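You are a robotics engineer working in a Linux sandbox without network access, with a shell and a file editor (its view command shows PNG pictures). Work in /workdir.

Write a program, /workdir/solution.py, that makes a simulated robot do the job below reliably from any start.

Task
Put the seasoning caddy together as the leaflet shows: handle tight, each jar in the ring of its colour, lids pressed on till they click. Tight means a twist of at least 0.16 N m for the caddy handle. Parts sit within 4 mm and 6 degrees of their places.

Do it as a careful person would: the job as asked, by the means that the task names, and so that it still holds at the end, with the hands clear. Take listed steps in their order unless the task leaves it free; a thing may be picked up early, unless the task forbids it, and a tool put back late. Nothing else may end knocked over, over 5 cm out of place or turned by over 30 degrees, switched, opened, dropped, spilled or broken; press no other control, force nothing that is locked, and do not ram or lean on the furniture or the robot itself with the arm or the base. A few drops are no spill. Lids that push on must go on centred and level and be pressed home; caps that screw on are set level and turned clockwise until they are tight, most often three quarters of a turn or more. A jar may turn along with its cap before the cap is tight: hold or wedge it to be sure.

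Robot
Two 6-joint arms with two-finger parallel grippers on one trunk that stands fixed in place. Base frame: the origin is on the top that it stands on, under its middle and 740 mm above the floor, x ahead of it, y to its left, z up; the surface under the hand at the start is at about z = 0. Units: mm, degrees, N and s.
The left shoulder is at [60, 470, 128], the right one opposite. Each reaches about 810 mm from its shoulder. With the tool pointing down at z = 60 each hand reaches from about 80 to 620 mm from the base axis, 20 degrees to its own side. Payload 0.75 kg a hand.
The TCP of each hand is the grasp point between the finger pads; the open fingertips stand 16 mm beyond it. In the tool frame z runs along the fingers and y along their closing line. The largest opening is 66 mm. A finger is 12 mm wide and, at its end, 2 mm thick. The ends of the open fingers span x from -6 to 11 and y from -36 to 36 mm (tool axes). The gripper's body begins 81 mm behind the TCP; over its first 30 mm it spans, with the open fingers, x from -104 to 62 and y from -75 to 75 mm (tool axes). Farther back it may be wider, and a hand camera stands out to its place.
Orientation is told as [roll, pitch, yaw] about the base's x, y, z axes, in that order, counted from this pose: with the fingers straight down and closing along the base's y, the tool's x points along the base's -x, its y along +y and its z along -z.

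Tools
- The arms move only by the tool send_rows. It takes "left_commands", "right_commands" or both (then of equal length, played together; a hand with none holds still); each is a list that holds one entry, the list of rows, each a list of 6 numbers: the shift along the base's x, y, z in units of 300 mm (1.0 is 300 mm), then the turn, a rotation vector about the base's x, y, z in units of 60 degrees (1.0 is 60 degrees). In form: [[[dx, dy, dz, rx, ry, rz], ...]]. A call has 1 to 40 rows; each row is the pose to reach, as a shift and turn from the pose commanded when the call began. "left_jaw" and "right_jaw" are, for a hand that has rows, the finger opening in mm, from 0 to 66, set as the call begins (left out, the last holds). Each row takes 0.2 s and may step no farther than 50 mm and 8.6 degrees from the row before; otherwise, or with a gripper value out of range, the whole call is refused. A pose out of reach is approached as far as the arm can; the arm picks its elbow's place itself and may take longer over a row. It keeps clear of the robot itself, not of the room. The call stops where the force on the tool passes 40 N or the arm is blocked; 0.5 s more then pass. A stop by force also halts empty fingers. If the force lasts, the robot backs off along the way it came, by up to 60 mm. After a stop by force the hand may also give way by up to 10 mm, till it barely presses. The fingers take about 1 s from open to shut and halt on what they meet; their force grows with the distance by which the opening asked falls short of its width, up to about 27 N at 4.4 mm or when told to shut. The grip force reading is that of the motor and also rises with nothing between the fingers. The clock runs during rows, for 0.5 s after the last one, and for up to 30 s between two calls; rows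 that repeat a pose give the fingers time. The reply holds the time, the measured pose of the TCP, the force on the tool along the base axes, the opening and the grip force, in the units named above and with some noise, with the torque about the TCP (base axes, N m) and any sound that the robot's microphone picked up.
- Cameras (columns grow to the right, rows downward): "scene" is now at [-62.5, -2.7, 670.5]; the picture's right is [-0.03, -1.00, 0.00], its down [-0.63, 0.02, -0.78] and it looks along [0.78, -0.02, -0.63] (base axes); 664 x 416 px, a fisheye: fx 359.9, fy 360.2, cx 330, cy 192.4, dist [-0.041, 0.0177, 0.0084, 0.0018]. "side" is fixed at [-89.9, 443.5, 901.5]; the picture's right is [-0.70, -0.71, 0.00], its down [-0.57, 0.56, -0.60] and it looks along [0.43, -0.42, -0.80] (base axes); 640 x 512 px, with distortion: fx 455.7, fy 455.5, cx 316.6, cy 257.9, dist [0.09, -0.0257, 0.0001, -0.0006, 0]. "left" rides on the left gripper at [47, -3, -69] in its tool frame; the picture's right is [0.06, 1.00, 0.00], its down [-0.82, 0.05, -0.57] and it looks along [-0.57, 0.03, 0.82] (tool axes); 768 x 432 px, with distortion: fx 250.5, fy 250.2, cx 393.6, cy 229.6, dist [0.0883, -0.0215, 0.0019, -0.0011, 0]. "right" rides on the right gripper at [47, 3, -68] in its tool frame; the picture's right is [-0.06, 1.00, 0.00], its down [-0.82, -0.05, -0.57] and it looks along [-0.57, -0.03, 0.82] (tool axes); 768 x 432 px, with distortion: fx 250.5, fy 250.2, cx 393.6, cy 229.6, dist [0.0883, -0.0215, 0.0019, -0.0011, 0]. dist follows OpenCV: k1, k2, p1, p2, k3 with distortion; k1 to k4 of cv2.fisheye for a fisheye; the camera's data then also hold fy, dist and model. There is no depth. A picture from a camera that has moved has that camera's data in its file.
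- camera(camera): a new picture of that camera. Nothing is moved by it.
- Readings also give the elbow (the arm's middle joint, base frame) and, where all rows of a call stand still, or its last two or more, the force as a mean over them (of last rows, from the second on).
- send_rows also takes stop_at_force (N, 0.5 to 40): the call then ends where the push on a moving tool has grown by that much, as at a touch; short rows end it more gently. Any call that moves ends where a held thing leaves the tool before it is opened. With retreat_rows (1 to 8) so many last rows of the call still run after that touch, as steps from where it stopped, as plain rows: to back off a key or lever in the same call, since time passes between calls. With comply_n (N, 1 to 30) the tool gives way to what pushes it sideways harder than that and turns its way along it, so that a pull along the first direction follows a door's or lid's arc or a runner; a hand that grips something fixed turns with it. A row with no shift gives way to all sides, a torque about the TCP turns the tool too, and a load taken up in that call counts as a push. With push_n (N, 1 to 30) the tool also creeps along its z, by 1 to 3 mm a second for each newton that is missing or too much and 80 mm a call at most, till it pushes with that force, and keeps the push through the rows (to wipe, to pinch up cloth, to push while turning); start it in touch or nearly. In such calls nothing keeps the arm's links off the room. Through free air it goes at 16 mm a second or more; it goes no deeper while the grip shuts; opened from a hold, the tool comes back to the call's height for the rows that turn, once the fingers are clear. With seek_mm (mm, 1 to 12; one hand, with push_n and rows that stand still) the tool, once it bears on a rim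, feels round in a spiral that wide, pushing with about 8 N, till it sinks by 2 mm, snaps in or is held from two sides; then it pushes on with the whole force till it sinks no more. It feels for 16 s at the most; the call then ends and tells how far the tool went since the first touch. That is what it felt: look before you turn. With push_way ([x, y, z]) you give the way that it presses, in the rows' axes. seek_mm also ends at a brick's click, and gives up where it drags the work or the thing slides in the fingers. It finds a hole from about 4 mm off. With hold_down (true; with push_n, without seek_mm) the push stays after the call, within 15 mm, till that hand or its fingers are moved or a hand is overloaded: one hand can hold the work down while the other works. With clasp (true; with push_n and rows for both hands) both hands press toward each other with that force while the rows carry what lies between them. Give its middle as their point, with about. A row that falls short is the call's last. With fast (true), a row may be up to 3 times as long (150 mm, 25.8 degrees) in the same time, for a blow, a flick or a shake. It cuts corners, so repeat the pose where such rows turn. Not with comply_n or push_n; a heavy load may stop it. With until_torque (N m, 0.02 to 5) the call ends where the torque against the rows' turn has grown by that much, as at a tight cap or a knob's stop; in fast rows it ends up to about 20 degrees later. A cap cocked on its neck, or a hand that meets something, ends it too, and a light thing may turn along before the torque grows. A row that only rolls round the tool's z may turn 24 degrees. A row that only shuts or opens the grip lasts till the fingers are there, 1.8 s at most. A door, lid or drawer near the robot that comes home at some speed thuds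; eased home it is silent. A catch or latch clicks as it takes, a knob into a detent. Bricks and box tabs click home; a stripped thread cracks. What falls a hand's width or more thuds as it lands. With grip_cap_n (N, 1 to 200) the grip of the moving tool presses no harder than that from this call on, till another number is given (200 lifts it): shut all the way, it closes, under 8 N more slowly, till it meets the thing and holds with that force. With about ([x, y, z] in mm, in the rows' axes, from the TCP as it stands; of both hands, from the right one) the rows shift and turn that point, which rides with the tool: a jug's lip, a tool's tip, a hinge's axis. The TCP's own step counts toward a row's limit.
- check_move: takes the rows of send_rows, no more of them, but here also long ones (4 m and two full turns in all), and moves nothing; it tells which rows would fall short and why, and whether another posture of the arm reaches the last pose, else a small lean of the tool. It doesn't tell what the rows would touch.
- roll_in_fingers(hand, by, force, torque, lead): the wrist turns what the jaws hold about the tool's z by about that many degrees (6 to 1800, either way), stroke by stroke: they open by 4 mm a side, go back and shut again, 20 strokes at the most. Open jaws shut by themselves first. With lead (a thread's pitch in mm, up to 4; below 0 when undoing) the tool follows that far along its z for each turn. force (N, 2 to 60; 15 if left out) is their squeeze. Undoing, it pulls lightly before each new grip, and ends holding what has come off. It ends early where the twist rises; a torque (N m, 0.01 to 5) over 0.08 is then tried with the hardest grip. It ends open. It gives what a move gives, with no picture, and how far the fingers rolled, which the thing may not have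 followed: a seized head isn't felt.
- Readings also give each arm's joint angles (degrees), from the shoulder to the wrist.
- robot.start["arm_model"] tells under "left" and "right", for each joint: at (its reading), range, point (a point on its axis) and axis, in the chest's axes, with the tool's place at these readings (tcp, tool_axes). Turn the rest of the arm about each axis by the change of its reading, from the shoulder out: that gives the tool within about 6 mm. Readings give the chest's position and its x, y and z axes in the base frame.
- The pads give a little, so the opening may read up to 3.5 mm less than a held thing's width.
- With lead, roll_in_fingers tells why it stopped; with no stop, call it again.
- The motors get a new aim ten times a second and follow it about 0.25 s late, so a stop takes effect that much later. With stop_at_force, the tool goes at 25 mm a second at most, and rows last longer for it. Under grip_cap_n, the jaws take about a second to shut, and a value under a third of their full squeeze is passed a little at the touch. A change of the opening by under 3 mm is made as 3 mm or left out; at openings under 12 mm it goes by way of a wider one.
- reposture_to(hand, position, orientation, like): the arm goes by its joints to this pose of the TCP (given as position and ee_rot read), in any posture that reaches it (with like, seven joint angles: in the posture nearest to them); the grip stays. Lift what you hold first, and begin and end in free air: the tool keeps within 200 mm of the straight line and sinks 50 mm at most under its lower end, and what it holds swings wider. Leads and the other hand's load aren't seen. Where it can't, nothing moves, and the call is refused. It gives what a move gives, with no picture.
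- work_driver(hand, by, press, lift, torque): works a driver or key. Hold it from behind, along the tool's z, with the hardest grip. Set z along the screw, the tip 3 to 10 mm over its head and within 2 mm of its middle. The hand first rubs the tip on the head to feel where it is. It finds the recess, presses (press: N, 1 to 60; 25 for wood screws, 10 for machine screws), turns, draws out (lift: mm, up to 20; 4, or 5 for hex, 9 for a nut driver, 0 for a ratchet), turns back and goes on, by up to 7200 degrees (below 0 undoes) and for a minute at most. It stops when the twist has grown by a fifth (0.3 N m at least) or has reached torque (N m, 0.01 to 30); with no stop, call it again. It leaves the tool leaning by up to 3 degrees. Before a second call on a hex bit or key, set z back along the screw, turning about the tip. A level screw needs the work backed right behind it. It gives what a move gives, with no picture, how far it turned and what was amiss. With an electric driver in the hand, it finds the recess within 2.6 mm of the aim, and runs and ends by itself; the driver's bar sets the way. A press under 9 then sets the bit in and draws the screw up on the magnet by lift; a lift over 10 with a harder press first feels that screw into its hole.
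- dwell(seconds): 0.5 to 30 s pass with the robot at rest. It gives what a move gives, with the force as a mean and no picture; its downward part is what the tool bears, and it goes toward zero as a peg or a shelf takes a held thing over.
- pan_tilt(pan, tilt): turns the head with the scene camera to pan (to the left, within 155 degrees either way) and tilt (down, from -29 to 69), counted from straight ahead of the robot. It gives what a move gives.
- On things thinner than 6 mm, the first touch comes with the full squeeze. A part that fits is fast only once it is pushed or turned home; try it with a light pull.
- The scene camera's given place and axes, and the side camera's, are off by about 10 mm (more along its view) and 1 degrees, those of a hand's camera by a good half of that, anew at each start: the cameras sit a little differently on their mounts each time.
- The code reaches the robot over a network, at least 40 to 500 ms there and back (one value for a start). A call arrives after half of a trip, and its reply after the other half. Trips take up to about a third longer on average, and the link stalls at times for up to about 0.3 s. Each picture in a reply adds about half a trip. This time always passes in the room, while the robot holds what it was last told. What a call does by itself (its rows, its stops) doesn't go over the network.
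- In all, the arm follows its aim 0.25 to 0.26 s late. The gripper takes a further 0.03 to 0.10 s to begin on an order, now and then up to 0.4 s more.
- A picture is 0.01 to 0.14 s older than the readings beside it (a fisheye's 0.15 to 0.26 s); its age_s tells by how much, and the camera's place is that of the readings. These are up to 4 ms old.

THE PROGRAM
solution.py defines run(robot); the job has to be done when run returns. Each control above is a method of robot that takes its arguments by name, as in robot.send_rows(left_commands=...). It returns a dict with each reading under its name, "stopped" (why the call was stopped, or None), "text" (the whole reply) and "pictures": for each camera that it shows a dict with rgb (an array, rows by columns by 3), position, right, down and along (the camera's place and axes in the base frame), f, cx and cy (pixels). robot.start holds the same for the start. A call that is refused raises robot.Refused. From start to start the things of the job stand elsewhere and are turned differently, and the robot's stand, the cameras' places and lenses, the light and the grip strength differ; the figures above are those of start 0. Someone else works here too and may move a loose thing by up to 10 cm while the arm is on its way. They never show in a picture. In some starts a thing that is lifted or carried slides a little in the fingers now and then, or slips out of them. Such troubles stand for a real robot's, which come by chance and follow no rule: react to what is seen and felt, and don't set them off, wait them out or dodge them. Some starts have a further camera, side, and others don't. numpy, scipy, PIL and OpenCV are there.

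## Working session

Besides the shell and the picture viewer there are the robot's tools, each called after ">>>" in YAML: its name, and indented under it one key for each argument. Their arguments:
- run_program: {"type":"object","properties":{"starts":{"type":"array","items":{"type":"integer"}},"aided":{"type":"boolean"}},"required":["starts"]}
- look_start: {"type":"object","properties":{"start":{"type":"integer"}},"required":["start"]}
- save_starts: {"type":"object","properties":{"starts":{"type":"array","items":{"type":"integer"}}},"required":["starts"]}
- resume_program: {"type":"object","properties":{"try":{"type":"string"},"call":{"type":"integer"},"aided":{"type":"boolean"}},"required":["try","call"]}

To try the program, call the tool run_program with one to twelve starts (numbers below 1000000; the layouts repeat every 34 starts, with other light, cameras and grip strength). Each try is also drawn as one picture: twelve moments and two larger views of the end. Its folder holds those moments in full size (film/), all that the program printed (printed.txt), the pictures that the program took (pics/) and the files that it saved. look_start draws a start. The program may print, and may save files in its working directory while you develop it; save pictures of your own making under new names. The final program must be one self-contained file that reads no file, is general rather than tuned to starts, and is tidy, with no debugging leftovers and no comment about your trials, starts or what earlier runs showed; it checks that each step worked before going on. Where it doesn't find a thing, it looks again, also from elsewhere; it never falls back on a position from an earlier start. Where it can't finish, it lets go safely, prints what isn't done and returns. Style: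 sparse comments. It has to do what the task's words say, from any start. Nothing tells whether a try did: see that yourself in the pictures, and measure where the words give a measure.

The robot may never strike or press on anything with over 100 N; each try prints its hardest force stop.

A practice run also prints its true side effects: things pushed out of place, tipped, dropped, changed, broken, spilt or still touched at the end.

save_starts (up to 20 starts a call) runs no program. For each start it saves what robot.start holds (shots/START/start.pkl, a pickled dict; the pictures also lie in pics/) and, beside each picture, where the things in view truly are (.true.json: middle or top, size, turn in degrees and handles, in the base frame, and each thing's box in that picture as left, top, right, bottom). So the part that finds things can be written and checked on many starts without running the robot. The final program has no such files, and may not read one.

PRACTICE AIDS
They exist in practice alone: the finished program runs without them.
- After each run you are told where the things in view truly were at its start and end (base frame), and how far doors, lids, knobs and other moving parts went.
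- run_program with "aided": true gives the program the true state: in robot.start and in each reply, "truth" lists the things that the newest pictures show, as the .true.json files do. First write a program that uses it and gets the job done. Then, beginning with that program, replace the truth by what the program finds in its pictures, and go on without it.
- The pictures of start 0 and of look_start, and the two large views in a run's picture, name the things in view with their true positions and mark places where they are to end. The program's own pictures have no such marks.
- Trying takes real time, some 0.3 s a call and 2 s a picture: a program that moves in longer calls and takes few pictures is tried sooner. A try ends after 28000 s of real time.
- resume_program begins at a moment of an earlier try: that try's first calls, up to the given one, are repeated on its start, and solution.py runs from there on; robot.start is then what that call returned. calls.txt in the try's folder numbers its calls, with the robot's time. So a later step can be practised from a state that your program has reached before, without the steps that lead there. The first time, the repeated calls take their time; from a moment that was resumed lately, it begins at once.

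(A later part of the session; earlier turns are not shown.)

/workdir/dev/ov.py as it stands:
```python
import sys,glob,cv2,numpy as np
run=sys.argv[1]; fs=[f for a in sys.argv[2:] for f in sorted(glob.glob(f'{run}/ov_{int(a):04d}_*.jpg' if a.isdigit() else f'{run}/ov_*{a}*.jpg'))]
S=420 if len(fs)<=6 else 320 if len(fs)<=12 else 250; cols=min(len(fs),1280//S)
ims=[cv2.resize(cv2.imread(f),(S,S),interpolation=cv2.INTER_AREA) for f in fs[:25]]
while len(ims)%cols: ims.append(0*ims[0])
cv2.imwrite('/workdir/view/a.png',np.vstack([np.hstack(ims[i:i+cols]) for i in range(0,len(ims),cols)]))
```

```bash
cd /workdir && cat dev/b.sh dev/s.sh dev/log.sh dev/rp.py dev/ed.py build.py; ls dev; dev/b.sh 025_start2 | cut -c1-190 | head -70
```

```text
#!/bin/bash
# b.sh run [from [to]]: brief log: plans, retries, number of probes
awk -v a=${2:-0} -v b=${3:-99999} '($1+0>=a && $1+0<=b) || $1 !~ /^[0-9]/' runs/$1/out.txt | sed 's/\.0\b//g; s/  */ /g' | awk '
/ plan /{ if(l) print l, "probes", p; l=$0; gsub(/ hold| cost|plan /,"",l); p=0; next}
/ probe /{p++; next}
/RETRY|STOP|Error|find_large| twist /{ if(l) print l, "probes", p; l=""; p=0; print "   " $0}
END{ if(l) print l, "probes", p}' | cut -c1-${W:-130}
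#!/bin/bash
# s.sh run [from [to]]: short log
awk -v a=${2:-0} -v b=${3:-99999} '($1+0>=a && $1+0<=b) || $1 !~ /^[0-9]/' $1/out.txt | grep -v "travel.*margin [0-9]\| arrive \| press \| sink \| sight \|  caddy 0\.[5-9]\|^[0-9]* found\|^[0-9]* spoon\|refit" | sed 's/\.0\b//g; s/  */ /g' | cut -c1-${W:-150}
#!/bin/bash
# log.sh run from to [file]
awk -v a=$2 -v b=$3 '($1+0>=a && $1+0<=b) || $1 !~ /^[0-9]/' $1/${4:-out}.txt | grep -v "travel.*margin [0-9]" | cut -c1-${W:-170}
import sys,glob; sys.path.insert(0,'/workdir/dev')
from lib import *
import lib
from rec import load
class _R: pass
class Replay:
    """job = state at the last checkpoint <= n; view(n) = picture of call n"""
    def __init__(s,run,n=10**9):
        s.run=run if '/' in run else 'runs/'+run; DBG['robot']=_R()
        s.log={m:(name,k,r) for m,name,k,r in load(s.run,False)}
        s.at(n)
    def at(s,n):
        c=max(m for m in (int(f.split('_')[-1][:-4]) for f in glob.glob(s.run+'/ck_*.pkl')) if m<=n)
        s.job=restore(f'{s.run}/ck_{c}.pkl'); return s.job
    def view(s,n):
        name,k,r=s.log[n]; side=k['camera']; p=dict(r['pictures'][side]); p['rgb']=cv2.imdecode(p['jpg'],1)[...,::-1].copy()
        if side not in('left','right'): return View(p)
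        arm=s.job.arms[side=='right']; m=max(m for m in s.log if m<n and side+'_width' in s.log[m][2]); arm.note(s.log[m][2]); DBG['truth']=r.get('truth')
        return View(p,arm)
    def shots(s,a=0,b=10**9): return [n for n,(name,k,r) in s.log.items() if name=='camera' and a<=n<=b]
def sheet(ims,cols=3,S=420):
    ims=[cv2.resize(i,(S,S*i.shape[0]//i.shape[1]),interpolation=cv2.INTER_AREA) for i in ims]
    while len(ims)%cols: ims.append(0*ims[0])
    cv2.imwrite('/workdir/view/a.png',np.vstack([np.hstack(ims[i:i+cols]) for i in range(0,len(ims),cols)]))
import glob
def path(f): return glob.glob(f'/workdir/src/{f}_*.py')[0]
def sub(f,a,b):
    s=open(path(f)).read(); assert s.count(a)==1,(f,s.count(a),a); open(path(f),'w').write(s.replace(a,b))
def cut(f,start,end,new):
    """replace from start marker up to (not including) end marker"""
    s=open(path(f)).read(); assert s.count(start)==1,(f,s.count(start),start); i=s.index(start); j=s.index(end,i+1) if end else len(s)
    open(path(f),'w').write(s[:i]+new+s[j:])
# build.py final | build.py dbg [runs/X/ck_N.pkl [dev/experiment.py]]
import glob,sys,re
src=''.join(open(f).read() for f in sorted(glob.glob('/workdir/src/[a-z]_*.py')))
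dbg=open('/workdir/dev/dbg.py').read()
open('/workdir/dev/lib.py','w').write(src+'\n'+dbg)
if len(sys.argv)>1:
    if sys.argv[1]=='final': src=''.join(l for l in src.splitlines(True) if not l.rstrip().endswith('#DBG'))
    else:
        src+='\n'+dbg+'\nimport sys; sys.path.insert(0,"/workdir/dev")\nfrom rec import Rec\nRESUME=%r\n'%('/workdir/'+sys.argv[2] if len(sys.argv)>2 and sys.argv[2]!='-' else None)
        src+=open('/workdir/dev/x3.py').read()+(open(sys.argv[3]).read() if len(sys.argv)>3 else '')
    compile(src,'solution.py','exec')
    open('/workdir/solution.py','w').write(src.rstrip()+'\n')
__pycache__
b.sh
cal.py
cal008.pkl
cal9_0.pkl
cal9_1.pkl
cal9_10.pkl
cal9_16.pkl
cal9_17.pkl
cal9_2.pkl
cal9_24.pkl
cal9_29.pkl
cal9_3.pkl
cal9_31.pkl
cal9_4.pkl
cal9_8.pkl
calls.py
d8.py
d9.py
dbg.py
dry.py
e1.py
e2.py
e3.py
e4.py
e5.py
e6.py
e7.py
e8.py
ed.py
ex.py
geo.py
kin.pkl
lib.py
log.sh
meas.py
mounts.pkl
ov.py
pics.py
plot.py
plot_tmp.py
rec.py
rp.py
s.sh
t1.py
t10.py
t11.py
t12.py
t13.py
t14.py
t15.py
t16.py
t17.py
t18.py
t19.py
t2.py
t20.py
t21.py
t22.py
t23.py
t24.py
t25.py
t26.py
t27.py
t28.py
t3.py
t30.py
t31.py
t32.py
t33.py
t34.py
t35.py
t36.py
t37.py
t38.py
t4.py
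t5.py
t6.py
t60.py
t61.py
t62.py
t63.py
t64.py
t65.py
t66.py
t67.py
t7.py
t8.py
t9.py
truth.py
vis.py
x1.py
x2.py
x3.py
99 spacer [162 17.9 13.2] 0.01 right 4 0.00 0.00 0.00 to [336 -219 18] 0.00 True probes 1
120 spacer [231 231 22.8] 0.01 left 17 7.20 0.00 0.00 to [176 -214 18.4] 0.00 True probes 0
   123 RETRY the spacer is not where it was thought to be
131 spacer [287 219 23.5] 0.01 left 16 8.36 1.00 0.00 to [176 -214 18.4] 0.00 True probes 1
156 spacer [161 313 13.7] 0.01 left 2 2.12 1.00 0.00 to [342 -59.5 18.4] 0.00 True probes 1
178 spacer [213 -24.8 7.2] 90.29 right 24 22.26 0.00 0.00 to [97 -60 8] 90.00 False probes 1
196 spacer [112 -60.9 7.6] 90.32 right 15 10.53 0.00 0.00 to [182 -53.7 18.1] 0.00 True probes 1
220 plate [326 107 23] 0.00 right 3 0.39 0.00 0.00 to [258 -136 49.9] 0.00 True probes 1
244 handle [514 239 10.8] 82.70 left 4 10.37 0.00 5.06 to [259 -137 53.6] 0.00 True probes 1
   265 RETRY the handle is not where it was thought to be
274 handle [257 -132 101] 0.00 right 6 10.12 5.06 5.06 to [258 -137 53.8] 0.00 True probes 0
   276 RETRY the handle is not where it was thought to be
   388 RETRY a handle is missing
   490 RETRY a handle is missing
   592 RETRY a handle is missing
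   700 RETRY a handle is missing
   802 RETRY a handle is missing
   902 RETRY a handle is missing
```

```bash
cd /workdir && W=200 dev/log.sh runs/025_start2 244 280 | sed 's/\.0\b//g; s/  */ /g'; ls runs/025_start2 | head -80 | tr '\n' ' '; cat dev/dbg.py dev/x3.py
```

```text
244 spot plate 0.60 [0.4 0.9 0.2 0 0 -0.2] 
244 DONE plate [0.4 0.9 0.2] 429.40 552.90
244 plan handle [514 239 10.8] 82.70 left hold 4 cost 10.37 0.00 5.06 to [259 -137 53.6] 0.00 True
247 spot handle 0.40 [-5.9 0 0 0.2 0.1 0.6] 
249 arrive [-0.4 0.1 -0.4] 0.36
251 closed 10.80 [-0.6 1.6 2.6 -0.2 -0.7 -0.2]
254 load 10.80 0.22 32 [0.6 -0.1 -0.4 0 0.2 0.1] 0.39 34 [0 0.7 3 -0.1 -0.7 -1] alt 
254 caddy 0.77 186 [-0.3 0 0.2 0 0 0.1] 0.77 186 [-0.3 0 0.2 0 0 0.1] 
255 arrive [2 1.2 -1.1] 2.32
256 arrive [-0.3 0.3 0.4] 0.43
257 sink 8.50 9.30 [-0.2 0.3 -0.2] [-0.4 0]
258 sink 5.00 6.17 [0.4 0.5 0.9] [-0.2 0]
259 sink 1.50 3.25 [1.8 -1.6 -0.4] [0 -0.4]
260 sink -2.00 3.34 [0.4 -0.2 2.7] [-0.2 -1.1]
261 sink -5.50 3.24 [1.4 0.2 4.2] [-0.4 -1.9]
261 probe [0 0] [0 -0.5 -4.7]
265 spot handle 0.17 [1.9 1.5 0 0 0 0] T[-17.8 -17.1 2.8] tilt 0/33
265 RETRY the handle is not where it was thought to be
274 seated handle 0.41 [-1.8 4.3 0 0 0 0]
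274 plan handle [257 -132 101] 0.00 right hold 6 cost 10.12 5.06 5.06 to [258 -137 53.8] 0.00 True
276 spot handle 0.06 [9.3 8 0 0 0 0] T[-15.2 -9.4 5.8] tilt 0/39
276 RETRY the handle is not where it was thought to be
arm.txt calls.txt ck_120.pkl ck_131.pkl ck_156.pkl ck_178.pkl ck_196.pkl ck_220.pkl ck_244.pkl ck_274.pkl ck_286.pkl ck_390.pkl ck_492.pkl ck_594.pkl ck_702.pkl ck_804.pkl ck_99.pkl film film.png log.pkl out.txt ov_0101_spot.jpg ov_0108_caddy.jpg ov_0108_load.jpg ov_0120_spot.jpg ov_0123_spot.jpg ov_0134_spot.jpg ov_0141_caddy.jpg ov_0141_load.jpg ov_0156_spot.jpg ov_0158_spot.jpg ov_0165_caddy.jpg ov_0165_load.jpg ov_0178_spot.jpg ov_0181_spot.jpg ov_0188_load.jpg ov_0196_spot.jpg ov_0198_spot.jpg ov_0206_caddy.jpg ov_0206_load.jpg ov_0220_spot.jpg ov_0223_caddy.jpg ov_0225_spot.jpg ov_0234_load.jpg ov_0244_spot.jpg ov_0247_spot.jpg ov_0254_caddy.jpg ov_0254_load.jpg ov_0265_spot.jpg ov_0276_spot.jpg pics printed.txt solution.py import pickle
DBG={'out':None,'robot':None,'arm':None}
def _fmt(x):
    if isinstance(x,(np.ndarray,)): return '['+' '.join(f'{v:.1f}'.rstrip('0').rstrip('.').replace('-0','0') if abs(v)<.05 else (f'{v:.1f}' if abs(v)<100 else f'{v:.0f}') for v in x.ravel().astype(float))+']'
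    if isinstance(x,(float,np.floating)): return f'{x:.2f}'
    return str(x)
def dbg(*a,to='out'):
    if DBG.get(to): print(getattr(DBG['robot'],'n',''),*map(_fmt,a),file=DBG[to],flush=True)
def overlay(view,items,size=None,zoom=2,gamma=.8):
    im=(255*(view.picture['rgb'][...,::-1]/255.)**gamma).astype(np.uint8); U=[]
    for shape,M in items:
        T=inverse(view.pose)@M; P,_=shape.edges(inverse(T)[:3,3]); U.append(view.pixels(carry(T,P)))
    if size=='auto':
        u=np.clip(U[0],0,im.shape[1::-1]) if len(U[0]) else np.array([[384,216.]]); size=max(np.ptp(u,axis=0).max()*1.3,160); zoom=420/size; o=(u.min(0)+u.max(0))/2-size/2
    elif size: o=(U[0].min(0)+U[0].max(0))/2-size/2
    else: o=np.zeros(2)
    W=(int(size*zoom+.5),)*2 if size else (int(im.shape[1]*zoom),int(im.shape[0]*zoom))
    im=cv2.warpAffine(im,np.array([[zoom,0,-o[0]*zoom],[0,zoom,-o[1]*zoom]]),W,flags=cv2.INTER_CUBIC)
    for u in U:
        for p,s in zip(u,view.sees(u)): cv2.circle(im,tuple(((p-o)*zoom*16).astype(int).tolist()),14,(255,255,0) if s else (0,0,255),-1,cv2.LINE_AA,4)
    return im
def show(view,tag,*items):
    if DBG['out'] and DBG['robot']:
        im=overlay(view,items,'auto'); s=f"{DBG['robot'].n} {tag}"
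        cv2.putText(im,s,(3,14),0,.5,(0,0,0),3); cv2.putText(im,s,(3,14),0,.5,(0,255,255),1)
        cv2.imwrite(f"ov_{DBG['robot'].n:04d}_{tag}.jpg",im)
class _P(pickle.Pickler):
    def persistent_id(s,o):
        if o is DBG['robot']: return 'robot'
        if isinstance(o,Kind): return 'K'+[k for k,v in globals().items() if v is o][0]
        if isinstance(o,type) and globals().get(o.__name__) is o: return 'K'+o.__name__
class _U(pickle.Unpickler):
    def persistent_load(s,i): return DBG['robot'] if i=='robot' else globals()[i[1:]]
def checkpoint(job):
    if DBG['out'] and hasattr(DBG['robot'],'f'):
        with open(f"ck_{DBG['robot'].n}.pkl",'wb') as f: _P(f).dump(job)
def restore(path):
    return _U(open(path,'rb')).load()
TNAME={'base':'caddy base','plate':'holder plate','spacer':'spacer','handle':'handle','jar':' jar','lid':'lid','spoon':'spoon'}
def versus(kind,M):
    t=DBG.get('truth')
    if not t: return ''
    t=t['things'] if isinstance(t,dict) else t
    c=carry(M,[0,0,(kind.low[2]+kind.high[2])/2]); t=[x for x in t if x['name'].endswith(TNAME[kind.name])]
    if not t: return 'T?'
    x=min(t,key=lambda x:norm(c-x['centre']))
    return 'T'+_fmt(c-x['centre'])+f" tilt {lean_of(M):.0f}/{x['tilt']}"+(f" yaw {wrap(yaw_of(M)-x['yaw'],90):.1f}" if kind.name in('base','plate','spoon') else '')
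_run=run
def run(robot):
    import traceback
    robot=Rec(robot); DBG.update(out=open('out.txt','w'),arm=open('arm.txt','w'),robot=robot)
    try:
        if RESUME:
            robot.n=int(RESUME.split('_')[-1][:-4]); job=restore(RESUME)
            if 'experiment' in globals(): experiment(job,robot)
            else:
                try: job.work()
                except (GiveUp,Retry) as why: print('Stop:',why); dbg('STOP',why)
                finally: job.wind_up()
        else: _run(robot)
    except Exception:
        dbg(traceback.format_exc()); print(traceback.format_exc()[-300:])
    import resource; dbg('mem',resource.getrusage(0).ru_maxrss//1024,'cpu',resource.getrusage(0).ru_utime)
```

```bash
cd /workdir && W=200 dev/log.sh runs/025_start31 0 9999 | sed 's/\.0\b//g; s/  */ /g' | grep -n "plan handle" | head; dev/b.sh 025_start31 | head -40; python3 dev/ov.py runs/025_start2 247 254 265 276
```

```text
158:240 plan handle [444 147 17.3] 92.75 left hold 5 cost 15.39 3.51 5.06 to [311 -215 54.3] 0.00 True
318:839 plan handle [344 -206 60.7] 83.55 right hold 7 cost 8.78 0.00 5.06 to [311 -215 54.3] 0.00 True
328:902 plan handle [344 -206 61.3] 83.60 right hold 8 cost 10.31 1.00 5.06 to [311 -215 54.3] 0.00 True
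83 spacer [183 -153 12.9] 0.00 right 4 0.00 0.00 0.00 to [389 -297 18.2] 0.00 True probes 1
106 spacer [195 187 23.8] 0.00 right 8 4.69 0.00 0.00 to [392 -137 18.5] 0.00 True probes 1
129 spacer [383 229 13.2] 0.00 left 4 12.00 0.00 0.00 to [125 0 0] 0.00 False probes 1
147 spacer [128 -3.4 13.1] 0.00 right 4 0.00 0.00 0.00 to [232 -134 18.4] 0.00 True probes 1
173 spacer [283 210 4.8] 95.39 left 23 23.05 0.65 0.00 to [119 -69.2 8] 90.00 False probes 1
193 spacer [112 -61.8 7.8] 90.29 right 15 10.40 0.00 0.00 to [229 -294 18.1] 0.00 True probes 1
216 plate [307 10.9 23] 0.00 right 4 0.00 0.00 0.00 to [311 -216 50.1] 0.00 True probes 1
240 handle [444 147 17.3] 92.75 left 5 15.39 3.51 5.06 to [311 -215 54.3] 0.00 True probes 10
   324 RETRY the hand was stopped: stopped in row 3 (left hand): the held thing left the tool; the commanded pose is now the measu
   326 RETRY the handle has slipped out of the fingers
   441 RETRY a handle is missing
   551 RETRY a handle is missing
   665 RETRY a handle is missing
   781 RETRY a handle is missing
839 handle [344 -206 60.7] 83.55 right 7 8.78 0.00 5.06 to [311 -215 54.3] 0.00 True probes 0
   841 RETRY the handle is not where it was thought to be
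902 handle [344 -206 61.3] 83.60 right 8 10.31 1.00 5.06 to [311 -215 54.3] 0.00 True probes 0
   905 RETRY the handle is not where it was thought to be
```

View /workdir/view/a.png

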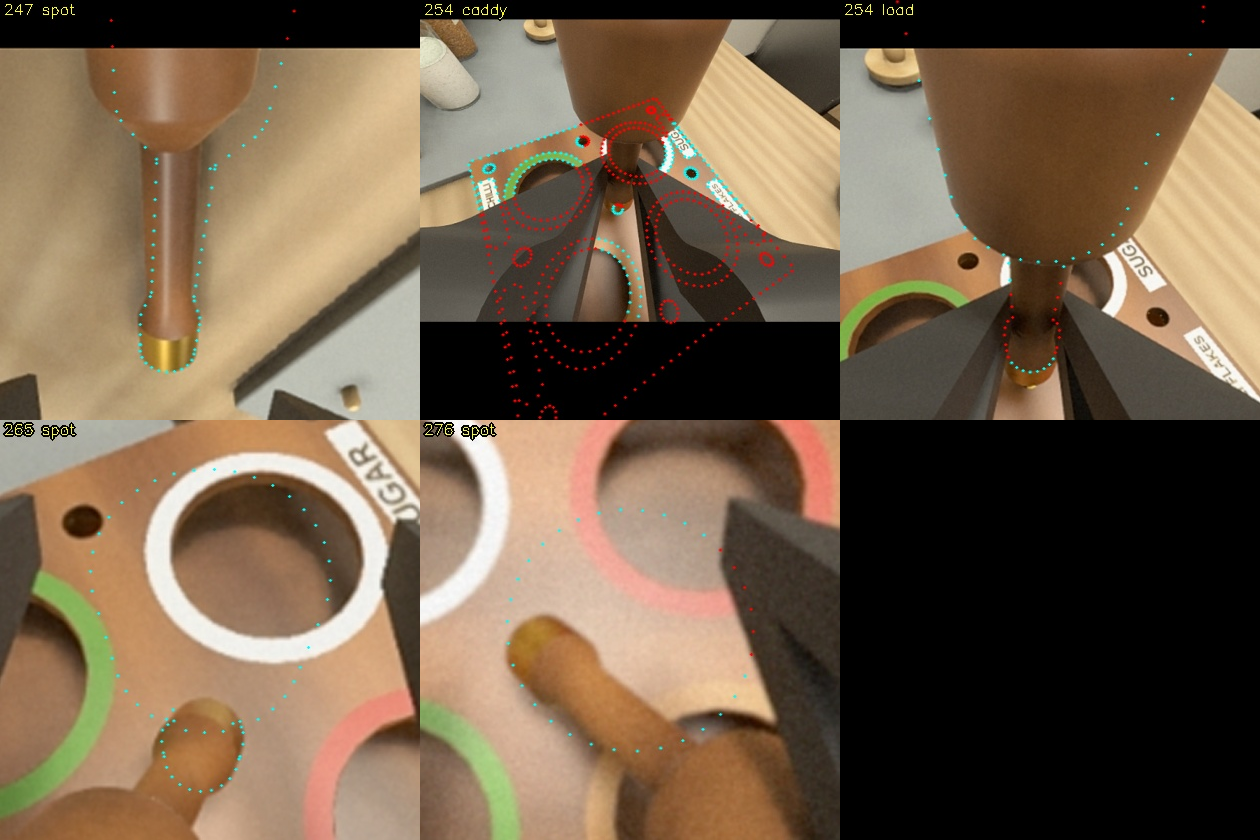

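```bash
cd /workdir && W=200 dev/log.sh runs/025_start31 240 330 | sed 's/\.0\b//g; s/  */ /g' | grep -v arrive
```

```text
240 spot plate 0.57 [0.9 0.6 0 0 0 0.1] T[0.9 5.1 0.3] tilt 0/0 yaw 0.9
240 DONE plate [0.9 0.6 0] 423.50 506.10
240 plan handle [444 147 17.3] 92.75 left hold 5 cost 15.39 3.51 5.06 to [311 -215 54.3] 0.00 True
243 spot handle 0.42 [-0.5 -0.5 -0.1 1.7 -2.4 0.6] T[-3.2 6.8 2.6] tilt 90/94
247 closed 10.30 [-1.5 0.2 -0.4 -0.1 -0.2 0.1]
250 load 10.30 0.23 32 [-0.1 0.3 -0.1 0 -0.5 -0.2] 0.48 43 [3.7 0 7.3 -0.1 -3.7 -0.5] alt T[2.2 3.8 1.1] tilt 5/10
250 caddy 0.81 222 [0.1 -0.1 -0.1 0 0 0.1] 0.80 222 [0.1 -0.1 -0.1 0 0 0.1] T[1 5 0.2] tilt 0/0 yaw 1
255 sink 8.50 11.61 [0.3 3 1.9] [1.4 0.1]
256 sink 5.00 11.46 [0.2 -0.9 4] [1.6 -0.2]
257 sink 1.50 11.23 [0.8 -5.2 4.6] [2 -1]
257 probe [0 0] [1.3 0 3.6]
263 sink 8.50 11.60 [-0.6 6.5 -2] [0.1 0.8]
264 sink 5.00 11.44 [1.2 -2.8 -0.2] [0.5 0.2]
265 sink 1.50 11.32 [0.6 -2 1.6] [0.9 -0.3]
265 probe [-0.5 0] [-0.5 0.9 3.5]
269 sink 8.50 11.33 [-0.3 -1 1.1] [0.3 0.3]
270 sink 5.00 11.17 [0 -2.1 2.8] [0.4 -0.3]
271 sink 1.50 10.96 [1.3 -3.8 3.1] [0.6 -0.9]
271 probe [-0.5 -1] [-0.3 -0.7 3.3]
275 sink 8.50 11.32 [-1.3 8.4 -0.3] [0 0]
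276 sink 5.00 11.20 [0.3 -1.5 -0.3] [0.3 -0.6]
277 sink 1.50 11.31 [0.3 1.8 1.8] [0.6 -1]
277 probe [-2 -0.5] [-2 -0.4 3.3]
280 load 10.10 0.43 41 [-0.2 0.2 1.4 -0.1 -0.4 -0.1] 0.57 39 [-0.6 0 2.5 0.1 -0.8 0.4] alt T[2.5 3.2 1.1] tilt 2/7
280 caddy 0.85 234 [-0.2 0.3 0.1 0 0 0] 0.85 234 [-0.2 0.3 0.1 0 0 0] T[0.8 5.4 0.3] tilt 0/0 yaw 1
285 sink 8.50 11.67 [-0.1 -1.6 0.9] [1.3 -0.7]
286 sink 5.00 8.91 [1.3 -1.8 1.4] [1.2 -0.7]
287 sink 1.50 8.77 [0.7 -2.3 3] [1.3 -1.3]
288 sink -2.00 8.41 [0.3 0.9 3.5] [1.7 -1.7]
288 probe [0.5 -2] [1.7 -2.9 1]
292 sink 8.50 9.63 [0.2 -0.2 0.6] [0.3 0.5]
293 sink 5.00 9.47 [-0.1 -1.8 1.1] [0.7 -0.3]
294 sink 1.50 9.31 [-0.3 1.4 2.4] [0.9 -0.5]
294 probe [1 2] [1.3 2.6 1.6]
297 sink 8.50 10.42 [0.7 -1.7 1.5] [0.4 -0.1]
298 sink 5.00 9.24 [1.1 -4.4 2.2] [0.6 -1.1]
299 sink 1.50 9.10 [0.5 -1.8 3.5] [0.6 -1.6]
299 probe [-0.5 -2] [0.3 -3.3 1.4]
303 sink 8.50 10.38 [-0.4 3.5 -0.8] [0 -0.1]
304 sink 5.00 9.53 [-1.4 4.8 1.3] [0.2 -0.1]
305 sink 1.50 9.38 [0.1 -1.1 2.2] [0.2 -0.7]
306 sink -2.00 9.29 [-0.4 4.1 3.3] [0.4 -1.3]
306 probe [-1.5 2] [-1.2 1.9 1.6]
309 load 10.10 0.44 42 [-0.2 0 0.3 0 -0.5 -0.3] 0.49 40 [0 0.3 1.8 -0.1 -2.4 0.4] T[2.3 4.9 0.6] tilt 1/10
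309 caddy 0.85 228 [0.1 -0.2 0 0 0 0] 0.85 228 [0.1 -0.2 0 0 0 0] T[0.9 5.2 0.3] tilt 0/0 yaw 1
312 sink 8.50 9.49 [0.6 0.3 0.9] [0.4 0.3]
313 sink 5.00 9.10 [1 -2.4 2.7] [0.5 -0.6]
314 sink 1.50 9.00 [0.9 -1.7 2.4] [0.5 -1.1]
315 sink -2.00 8.77 [-0.5 -2.5 3.4] [1.1 -1.6]
315 probe [2.5 0] [2.9 0.2 1.5]
319 sink 8.50 9.32 [-0.6 5.1 1.7] [-0.3 -0.4]
320 sink 5.00 9.18 [1.3 -0.1 3.5] [0.1 -0.7]
321 sink 1.50 9.21 [0.5 -4.2 4.1] [0.5 -1.6]
321 probe [-1.5 -2] [-2 -2.4 1.3]
324 RETRY the hand was stopped: stopped in row 3 (left hand): the held thing left the tool; the commanded pose is now the measured one
326 RETRY the handle has slipped out of the fingers
```

```bash
cd /workdir && for r in runs/02[45]_*; do r=${r#runs/}; echo "$r: $(dev/b.sh $r | grep '^[0-9]* handle' | head -3 | cut -c1-110)"; done; for r in runs/02[45]_*; do n=$(grep -m1 "plan handle" $r/out.txt | cut -d' ' -f1); [ -n "$n" ] && echo $r $(awk -v a=$n '$1+0>=a && $2=="load"' $r/out.txt | head -1 | sed 's/\.0\b//g; s/  */ /g'); done
```

```text
024_start0: 
024_start1: 196 handle [152 317 12.2] 85.00 left 9 9.06 0.02 3.52 to [313 -117 53.5] 0.00 True probes 1
024_start12: 198 handle [506 386 12.3] 84.75 left 6 9.01 0.01 3.52 to [299 -45.4 54.4] 0.00 True probes 1
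024_start3: 198 handle [463 317 19.3] 76.77 left 5 8.40 0.01 3.52 to [301 21.7 53.7] 0.00 True probes 0
215 handle [485 310 17.7] 78.61 left 5 8.65 0.03 3.52 to [301 21.7 53.7] 0.00 True probes 1
024_start5: 250 handle [495 143 11.8] 86.22 left 5 10.82 0.03 3.52 to [300 -133 53.5] 0.00 True probes 1
024_start8: 198 handle [381 502 18.7] 77.59 left 8 7.53 0.02 3.52 to [288 77 54.4] 0.00 True probes 0
212 handle [381 502 18.7] 77.12 left 8 7.44 0.02 3.52 to [288 77 54.4] 0.00 True probes 0
226 handle [380 502 19.3] 76.89 left 8 7.40 0.01 3.52 to [288 77 54.4] 0.00 True probes 0
025_start0: 161 handle [548 401 11.4] 84.62 left 1 0.04 inf 0.00 to [108 285 8.7] 86.00 False probes 1
232 handle [156 285 12.9] 84.65 left 7 8.99 0.01 5.06 to [323 -17.7 53.4] 0.00 True probes 1
025_start1: 255 handle [152 316 12.3] 84.80 left 7 9.02 0.01 5.06 to [314 -118 53] 0.00 True probes 1
025_start12: 194 handle [505 386 12.7] 84.54 left 6 8.97 0.01 5.06 to [300 -45.5 54.1] 0.00 True probes 1
025_start2: 244 handle [514 239 10.8] 82.70 left 4 10.37 0.00 5.06 to [259 -137 53.6] 0.00 True probes 1
274 handle [257 -132 101] 0.00 right 6 10.12 5.06 5.06 to [258 -137 53.8] 0.00 True probes 0
025_start3: 215 handle [464 318 19.2] 76.96 left 5 8.44 0.01 5.06 to [301 21.9 53.7] 0.00 True probes 1
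025_start31: 240 handle [444 147 17.3] 92.75 left 5 15.39 3.51 5.06 to [311 -215 54.3] 0.00 True probes 10
839 handle [344 -206 60.7] 83.55 right 7 8.78 0.00 5.06 to [311 -215 54.3] 0.00 True probes 0
902 handle [344 -206 61.3] 83.60 right 8 10.31 1.00 5.06 to [311 -215 54.3] 0.00 True probes 0
025_start4: 200 handle [458 488 12.7] 85.01 left 6 10.36 0.02 5.06 to [287 29.5 53.8] 0.00 True probes 2
025_start8: 212 handle [381 502 19] 77.38 left 7 7.73 0.03 5.06 to [288 76.2 53.8] 0.00 True probes 2
runs/024_start1 205 load 10.30 0.69 46 [0.6 0.1 0.4 0 2.2 -0.3] 0.62 45 [1.1 0 1 0 0 -0.4] T[1.4 -3.3 -0.2] tilt 2/1
runs/024_start12 207 load 10.60 0.45 38 [-0.9 0.3 -0.2 0 -1.5 0.1] 0.61 36 [1.3 0.9 3.1 -0.2 2.4 -0.4] T[1.7 -2.2 -0.9] tilt 2/2
runs/024_start3 224 load 10.80 0.77 32 [-0.2 0.2 -0.7 0 -0.4 0.3] 0.48 31 [-0.2 0 4.5 0 2.6 -0.2] T[2 -2.6 0.8] tilt 1/1
runs/024_start5 261 load 10.70 0.61 25 [0.5 0 0.2 0 0 -0.5] 0.58 23 [1.2 0 2.3 0 2.6 -0.4] T[0.2 -3.6 0.2] tilt 1/1
runs/024_start8 294 load 10.70 0.10 23 [-0.1 0.1 0.3 0 0 -0.1] 0.76 26 [1.1 0.6 2.6 -0.2 2 -1] alt T[0.3 -0.8 -0.9] tilt 2/1
runs/025_start0 172 load 10.80 0.83 43 [0.5 0 -0.7 0 -3.7 -0.4] 0.85 43 [0.6 0 -0.7 0 -3.8 -0.4] T[-7.1 0.3 1.2] tilt 90/91
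runs/025_start1 264 load 10.70 0.55 49 [0.7 0.2 -1 0 1.9 -0.5] 0.63 48 [1 0.1 -2.1 0 0.8 -0.4] T[2.2 -3.7 -1.2] tilt 2/0
runs/025_start12 204 load 10.20 0.44 35 [-0.3 0.2 0.1 0 -0.6 0] 0.50 35 [0.7 0.3 1.9 0 1.3 0.4] T[1.8 -2.8 -0.2] tilt 1/1
runs/025_start2 254 load 10.80 0.22 32 [0.6 -0.1 -0.4 0 0.2 0.1] 0.39 34 [0 0.7 3 -0.1 -0.7 -1] alt
runs/025_start3 224 load 10.40 0.87 27 [0.5 0.2 -1.2 0 0 0.2] 0.87 27 [0.6 0.2 -1.2 0 0 0.2] T[1.8 -2.5 0.2] tilt 0/1
runs/025_start31 250 load 10.30 0.23 32 [-0.1 0.3 -0.1 0 -0.5 -0.2] 0.48 43 [3.7 0 7.3 -0.1 -3.7 -0.5] alt T[2.2 3.8 1.1] tilt 5/10
runs/025_start4 210 load 10.40 0.29 27 [-0.2 0 0 0 -0.4 -0.4] 0.39 26 [5.1 -0.1 7.5 0 8.2 0] T[-5.4 -1.4 0.5] tilt 1/2
runs/025_start8 221 load 10.70 0.75 37 [1 0.1 -1.7 0 0.5 0.4] 0.75 37 [1 0 -1.8 0 0.3 0.4] T[1.3 -0.1 0.1] tilt 1/1
```

```bash
cd /workdir && cat > dev/mix.py <<'E'
import sys,cv2,glob,numpy as np
ims=[]
for a in sys.argv[1:]:
    r,ns=a.split(':')
    for n in ns.split(','):
        tag=''.join(c for c in n if c.isalpha()); n=int(''.join(c for c in n if c.isdigit()))
        ims+=[cv2.imread(f) for f in sorted(glob.glob(f'/workdir/runs/{r}/ov_{n:04d}_{tag}*'))]
ims=[cv2.resize(i,(330,330),interpolation=cv2.INTER_AREA) for i in ims]
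while len(ims)%4: ims.append(0*ims[0])
cv2.imwrite('/workdir/view/a.png',np.vstack([np.hstack(ims[i:i+4]) for i in range(0,len(ims),4)]))
E
ls runs/025_start1/ov_02[56]* runs/025_start8/ov_02[12]* | tr '\n' ' '; python3 dev/mix.py 025_start1:257,258,264l 025_start8:214,215,221l 025_start31:243,250l,280l,309l
```

```text
runs/025_start1/ov_0255_spot.jpg runs/025_start1/ov_0257_spot.jpg runs/025_start1/ov_0264_caddy.jpg runs/025_start1/ov_0264_load.jpg runs/025_start8/ov_0212_spot.jpg runs/025_start8/ov_0214_spot.jpg runs/025_start8/ov_0221_caddy.jpg runs/025_start8/ov_0221_load.jpg 
```

View /workdir/view/a.png

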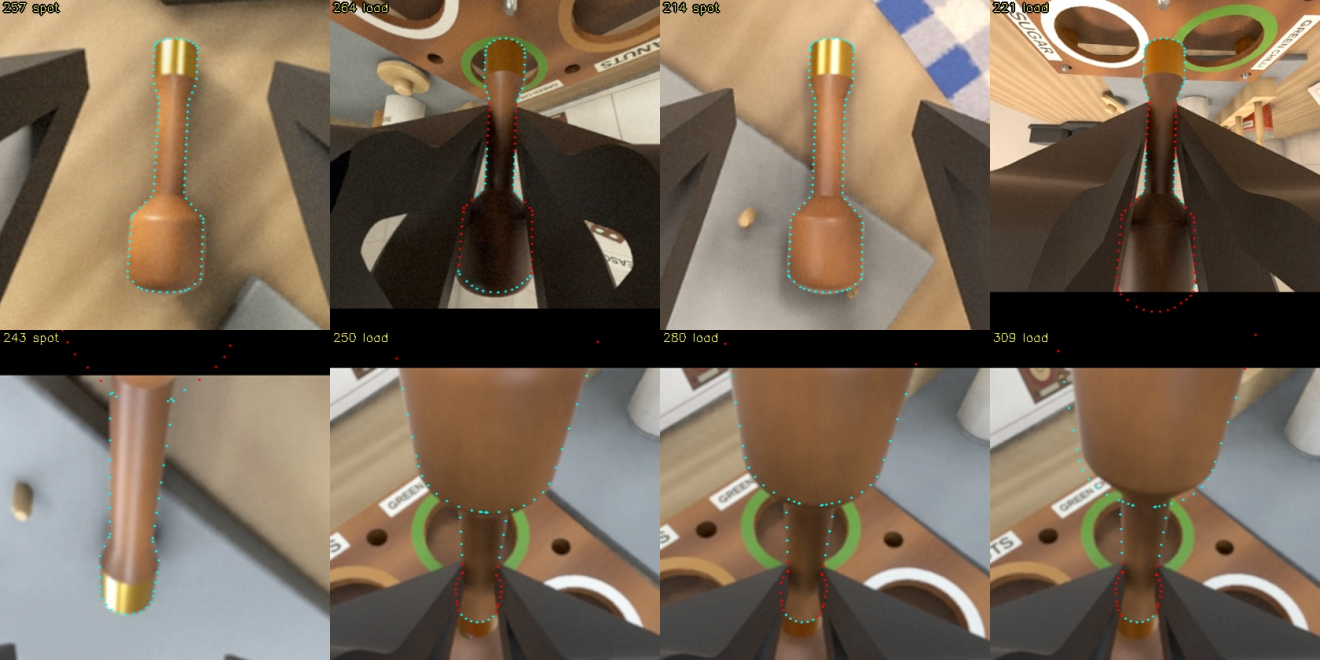

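```bash
cd /workdir && grep -c "" runs/025*/out.txt | tr '\n' ' '; grep -h "slipped\|left the tool" runs/02*/out.txt | cut -c1-100 | head; echo; for s in 1 3; do echo == $s; dev/b.sh 025_start$s | awk '/ spoon /{f=1} f' | head -24; done
```

```text
runs/025_start0/out.txt:531 runs/025_start1/out.txt:778 runs/025_start12/out.txt:526 runs/025_start2/out.txt:664 runs/025_start3/out.txt:714 runs/025_start31/out.txt:710 runs/025_start4/out.txt:335 runs/025_start8/out.txt:433 328 RETRY the hand was stopped: stopped in row 3 (right hand): the held thing left the tool; the com
1163 RETRY the hand was stopped: stopped in row 3 (right hand): the held thing left the tool; the co
1165 RETRY the lid has slipped out of the fingers
205 RETRY the hand was stopped: stopped in row 5 (left hand): the held thing left the tool; the comm
207 RETRY the handle has slipped out of the fingers
1448 RETRY the hand was stopped: stopped in row 3 (right hand): the held thing left the tool; the co
445 RETRY the hand was stopped: stopped in row 3 (left hand): the held thing left the tool; the comm
205 RETRY the hand was stopped: stopped in row 5 (left hand): the held thing left the tool; the comm
207 RETRY the plate has slipped out of the fingers
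737 RETRY the hand was stopped: stopped in row 2 (right hand): the held thing left the tool; the com

== 1
611 spoon [419 -382 64.6] 1.12 right 4 0.00 0.00 0.00 to [308 -192 17.7] 0.02 True probes 1
634 spoon [419 -524 65.7] 1.26 right 13 0.01 0.01 0.00 to [320 -44.3 17.9] 0.03 True probes 1
659 spoon [420 -454 65.1] 1.50 right 13 0.01 0.01 0.00 to [389 -124 17.5] 0.06 True probes 1
684 spoon [419 -312 65.2] 1.48 right 13 0.02 0.02 0.00 to [238 -113 16.4] 0.13 True probes 4
   723 RETRY the caddy is not where it was
   737 RETRY the hand was stopped: stopped in row 2 (right hand): the held thing left the tool; the commanded pose is now the meas
   739 RETRY the spoon has slipped out of the fingers
747 spoon [415 -449 61.1] 3.82 right 12 1.36 1.17 0.00 to [232 -112 15.1] 0.26 True probes 0
   754 RETRY the fingers missed the spoon
768 spoon [416 -459 65] 0.49 right 14 2.28 2.00 0.00 to [232 -112 15.1] 0.26 True probes 0
   770 RETRY the spoon is not where it was thought to be
   890 RETRY a spoon is missing
898 spoon [416 -459 65] 0.53 right 11 4.11 3.00 0.00 to [232 -112 15.1] 0.26 True probes 0
   900 RETRY the spoon is not where it was thought to be
   1016 RETRY a spoon is missing
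== 3
572 spoon [418 -375 64.6] 0.07 right 13 12.00 0.00 0.00 to [226 18.3 17.7] 0.00 False probes 12
   660 RETRY the spoon doesn't go into its place
   741 RETRY the hand was stopped: stopped in row 5 (right hand): the held thing left the tool; the commanded pose is now the meas
   743 RETRY the spoon has slipped out of the fingers
867 spoon [419 -234 64.4] 0.35 right 4 13.00 1.00 0.00 to [224 17 15.3] 0.00 False probes 0
   876 RETRY the caddy is not where it was
   901 find_large plate 0.27 [-5.3 20.1 0 0 0 2.1]
   901 RETRY the plate is not to be seen
   911 find_large plate 0.28 [-5.8 16.5 0 0 0 3.8]
   911 RETRY the plate is not to be seen
   921 find_large plate 0.26 [-3.2 -5.7 0 0 0 3.6]
   921 RETRY the plate is not to be seen
   931 find_large plate 0.26 [-3 -5.8 0 0 0 3.7]
   931 RETRY the plate is not to be seen
```

```bash
cd /workdir && W=160 dev/log.sh runs/025_start1 684 740 | sed 's/\.0\b//g; s/  */ /g' | grep -v "arrive"; echo; W=160 dev/log.sh runs/025_start3 572 612 | sed 's/\.0\b//g; s/  */ /g' | grep -v "arrive"; ls runs/025_start1/ov_0{68,69,70,71,72}* runs/025_start3/ov_0{57,58,59,60,61,62,63,64,65}* | sed 's/.*ov_//' | tr '\n' ' '
```

```text
684 spot spoon 0.58 [-1.2 1.5 0 1.3 0.1 -0.2] T[1.1 -2.8 -1.6] tilt 1/0 yaw -1.5
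684 DONE spoon [-1.2 1.5 0] 560.10 1187.50
684 plan spoon [419 -312 65.2] 1.48 right hold 13 cost 0.02 0.02 0.00 to [238 -113 16.4] 0.13 True
686 spot spoon 0.43 [1.5 0.5 0 0.3 -1 -3.1] T[0.6 -1.8 0.2] tilt 1/0 yaw -1.3
690 closed 6.50 [-0.3 -0.3 0.8 -0.2 -0.1 0.4]
693 load 6.50 0.53 40 [0.6 0.1 -0.4 -0.4 0.8 1.3] 0.62 34 [1.9 0.4 -2.3 -0.3 0.2 3.7] T[0.7 -1.7 0.7] tilt 1/2 yaw -2
693 caddy 0.56 155 [1.7 0.9 -1.2 0 0 -0.1] 0.54 155 [2.8 1.5 -2.3 0 0.1 0.4] T[1.7 -1.6 -2.9] tilt 0/0 yaw -0.3
697 sink 32.50 35.78 [1.8 4.5 0.9] [0.1 -0.1]
698 sink 29.00 35.58 [1.7 2.6 1.1] [-0.1 0.8]
699 sink 25.50 35.94 [1 3.2 4.5] [0.1 2.4]
699 probe [0 0] [0.3 1.3 3.7]
705 sink 32.50 35.70 [3 5.6 -4] [0.7 1.4]
706 sink 29.00 35.67 [1.5 4.2 0.7] [0.7 1.7]
706 probe [0 -0.5] [1.3 2.1 3.7]
711 sink 32.50 35.59 [1.3 5.4 -0.7] [0.1 0.4]
712 sink 29.00 35.38 [1.6 5.1 3.5] [0.2 1.1]
713 sink 25.50 35.17 [2 5.7 5.2] [0.3 2.6]
713 probe [0 -0.5] [0.3 1 3.6]
718 sink 32.50 34.90 [1.7 3.8 -4.4] [0.1 0.5]
719 sink 29.00 34.78 [2.3 4.5 -0.5] [0 2.2]
720 sink 25.50 34.54 [1.6 7.3 2.5] [0.1 4.1]
720 probe [-0.5 -0.5] [0 0.9 2.9]
723 load 6.50 0.53 39 [0.7 -0.1 0.2 0.3 1 2.2] 0.66 44 [7.4 0.1 -8.5 -0.9 6.7 -0.1] alt T[-0.3 -7.7 8.1] tilt 7/13 yaw -1
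723 caddy 0.21 189 [-0.3 0.1 -0.2 0 0 0.1] 0.32 189 [-0.9 1.2 -0.7 0 0 -0.5] T[1.5 -1.6 -3.1] tilt 0/0 yaw -0.3
723 RETRY the caddy is not where it was
725 load 6.50 0.64 42 [-0.6 0.4 0.2 0.3 0.3 0.2] 0.78 44 [-4.4 0.1 10.2 0.5 5.8 2.2] T[-0.4 3.6 7.5] tilt 0/6 yaw -1.2
730 sink 27.50 30.98 [2 -3 3.3] [1 -4.7]
731 sink 24.00 29.30 [0.6 -4.7 5.2] [1.1 -8.2]
732 sink 20.50 28.12 [0.1 -5.9 4.6] [1.5 -9.4]
733 sink 11.50 6.03 [0.4 -1.1 -10.3] [-2.2 1.4]
734 sink 2.50 -2.18 [0.8 -1.5 -10.7] [-1.9 1.8]
735 sink -1.00 -6.58 [0.4 -0.2 -10.5] [-2.1 2]
736 sink -4.50 -9.49 [0.6 -1.1 -12.3] [-2.3 2]
737 RETRY the hand was stopped: stopped in row 2 (right hand): the held thing left the tool; the commanded pose is now the measured one
739 RETRY the spoon has slipped out of the fingers

572 plan spoon [418 -375 64.6] 0.07 right hold 13 cost 12.00 0.00 0.00 to [226 18.3 17.7] 0.00 False
574 spot spoon 0.43 [-0.2 -1.2 0 -1.1 0.3 1.6] T[-1.5 -4.9 -0.4] tilt 1/0 yaw -0.4
578 closed 6.80 [0.6 0.2 0.9 -0.1 -0.1 0.1]
581 load 6.40 0.34 44 [0.7 0.3 0.9 -0.5 0.1 -2.4] 0.60 40 [1.3 -0.1 1.4 0 -7.1 -0.2] alt T[2.4 -1.4 1.5] tilt 7/3 yaw 0.2
581 caddy 0.75 180 [0.1 0.3 -0.2 0.1 0 0] 0.75 180 [0.1 0.3 -0.2 0.1 0 0] T[1.2 -3 -0.5] tilt 0/0 yaw -0.6
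585 sink 32.50 34.09 [4 13.5 1.2] [-0.8 -0.2]
586 sink 29.00 34.18 [4.4 11.3 3] [-1 -0.6]
586 probe [0 0] [-0.5 -0.2 2.1]
591 sink 32.50 34.16 [5.8 13.6 3.1] [0.6 -0.1]
592 sink 29.00 34.14 [4.3 11.6 5.3] [0.4 -0.1]
593 sink 25.50 34.11 [4.1 11 6] [0.5 0.5]
593 probe [1 0] [1.5 -0.1 2.2]
596 sink 32.50 34.06 [4.1 13.8 1.1] [-0.3 -0.5]
597 sink 29.00 34.14 [3.2 10.4 3.2] [-0.5 -0.8]
598 sink 25.50 34.03 [3.9 11.4 4.8] [-0.4 -1.2]
598 probe [0 1] [-0.2 0.9 2]
601 sink 32.50 34.07 [1.1 6 -0.9] [-0.1 -1.1]
602 sink 29.00 34.06 [4.3 11.8 4.4] [0 -0.8]
603 sink 25.50 33.94 [3.1 11.1 5.5] [-0.1 -0.3]
603 probe [0 -1.5] [-0.3 -2.7 2.1]
606 load 6.40 0.57 42 [-0.2 0.1 -0.2 0.5 1.8 0] 0.62 45 [-2 0.1 1.2 -1.1 7 1.2] T[2.4 0.1 0.9] tilt 1/9 yaw -0.5
606 caddy 0.74 185 [0 -0.2 -0.1 0.1 0.1 0] 0.74 185 [0 -0.2 -0.1 0.1 0.1 0] T[1.2 -3.2 -0.6] tilt 0/0 yaw -0.6
608 sink 32.50 34.38 [3.7 10.7 1.2] [0 -0.2]
609 sink 29.00 34.26 [3.5 10 2.1] [0 -0.7]
610 sink 25.50 34.04 [2.8 9.6 3.8] [-0.2 -0.4]
610 probe [0 -1] [-0.1 -1.1 2.4]
0684_spot.jpg 0686_spot.jpg 0693_caddy.jpg 0693_load.jpg 0723_caddy.jpg 0723_load.jpg 0725_load.jpg 0574_spot.jpg 0581_caddy.jpg 0581_load.jpg 0606_caddy.jpg 0606_load.jpg 0631_caddy.jpg 0631_load.jpg ls: cannot access 'runs/025_start1/ov_070*': No such file or directory
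ls: cannot access 'runs/025_start1/ov_071*': No such file or directory
ls: cannot access 'runs/025_start3/ov_059*': No such file or directory
ls: cannot access 'runs/025_start3/ov_061*': No such file or directory
ls: cannot access 'runs/025_start3/ov_062*': No such file or directory
ls: cannot access 'runs/025_start3/ov_064*': No such file or directory
ls: cannot access 'runs/025_start3/ov_065*': No such file or directory
```

```bash
cd /workdir && python3 dev/mix.py 025_start1:686,693,723 025_start3:574,581,606; awk '$1>=693 && $1<=701' runs/025_start1/arm.txt | sed 's/\.0\b//g; s/  */ /g' | cut -c1-200
```

```text
694 right 5 learn 0.90 miss [0.6 1 0.4 0.2 0 0.1] dq [-0.6 1.1 -2.2 0.9 -0.3 -1.7] q [64.3 8.9 94.6 1.8 74.7 -22.3] F [0.4 0.3 3.3] w 6.50 
695 right 5 learn 0.45 miss [1.2 -0.6 -0.4 0 -0.1 -0.3] dq [-1.5 0.1 0.6 -0.9 -0.7 1.8] q [64.2 8.8 94.9 1.7 74.7 -21.9] F [0.3 -0.7 5.7] w 6.50 
696 right 5 learn 0.30 miss [0.1 -0.6 -0.3 0.2 0.1 -0.2] dq [-1.4 -1.5 2.6 1.8 -2.3 0.2] q [64.2 8.6 95.1 1.9 74.5 -22.1] F [-0.1 -0.2 5.1] w 6.50 
697 right 2 learn 0.00 miss [-0.2 0.1 3.3 0.6 -0.2 0.1] dq [-0.2 -5.4 1 1 -1.8 -1.4] q [64.2 8.4 95.4 2 73.9 -22.2] F [1.8 4.5 6] w 6.50 
698 right 2 learn 0.00 miss [-0.2 0.9 6.6 0.8 -0.5 -0.1] dq [1.3 -7.9 -1.9 -0.9 0.1 2] q [64.3 8.3 95.6 2 73.5 -21.9] F [1.7 2.6 6.2] w 6.50 
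699 right 2 learn 0.00 miss [0.6 2.2 10.5 1.4 -0.4 0.2] dq [-0.4 -9.8 -6.9 2.2 2.5 -3] q [64.3 8.3 95.5 2.2 73.1 -22.4] F [1 3.2 9.6] w 6.50 
700 right 2 learn 0.00 miss [-0.8 -0.1 0.3 -0.1 0.2 0.3] dq [0.2 0.1 -0.7 1.6 2.2 -2.9] q [64.3 8.1 94.9 2.3 74.1 -22.7] F [0.9 1.7 -3.3] w 6.50 
701 right 5 learn 0.25 miss [-1.1 0.3 -0.2 -0.1 0.3 0.2] dq [0.3 1.3 -1.4 2.6 2.6 -2.2] q [64.4 8.8 94.8 2 75 -22.4] F [-0.3 1.6 2] w 6.50 
```

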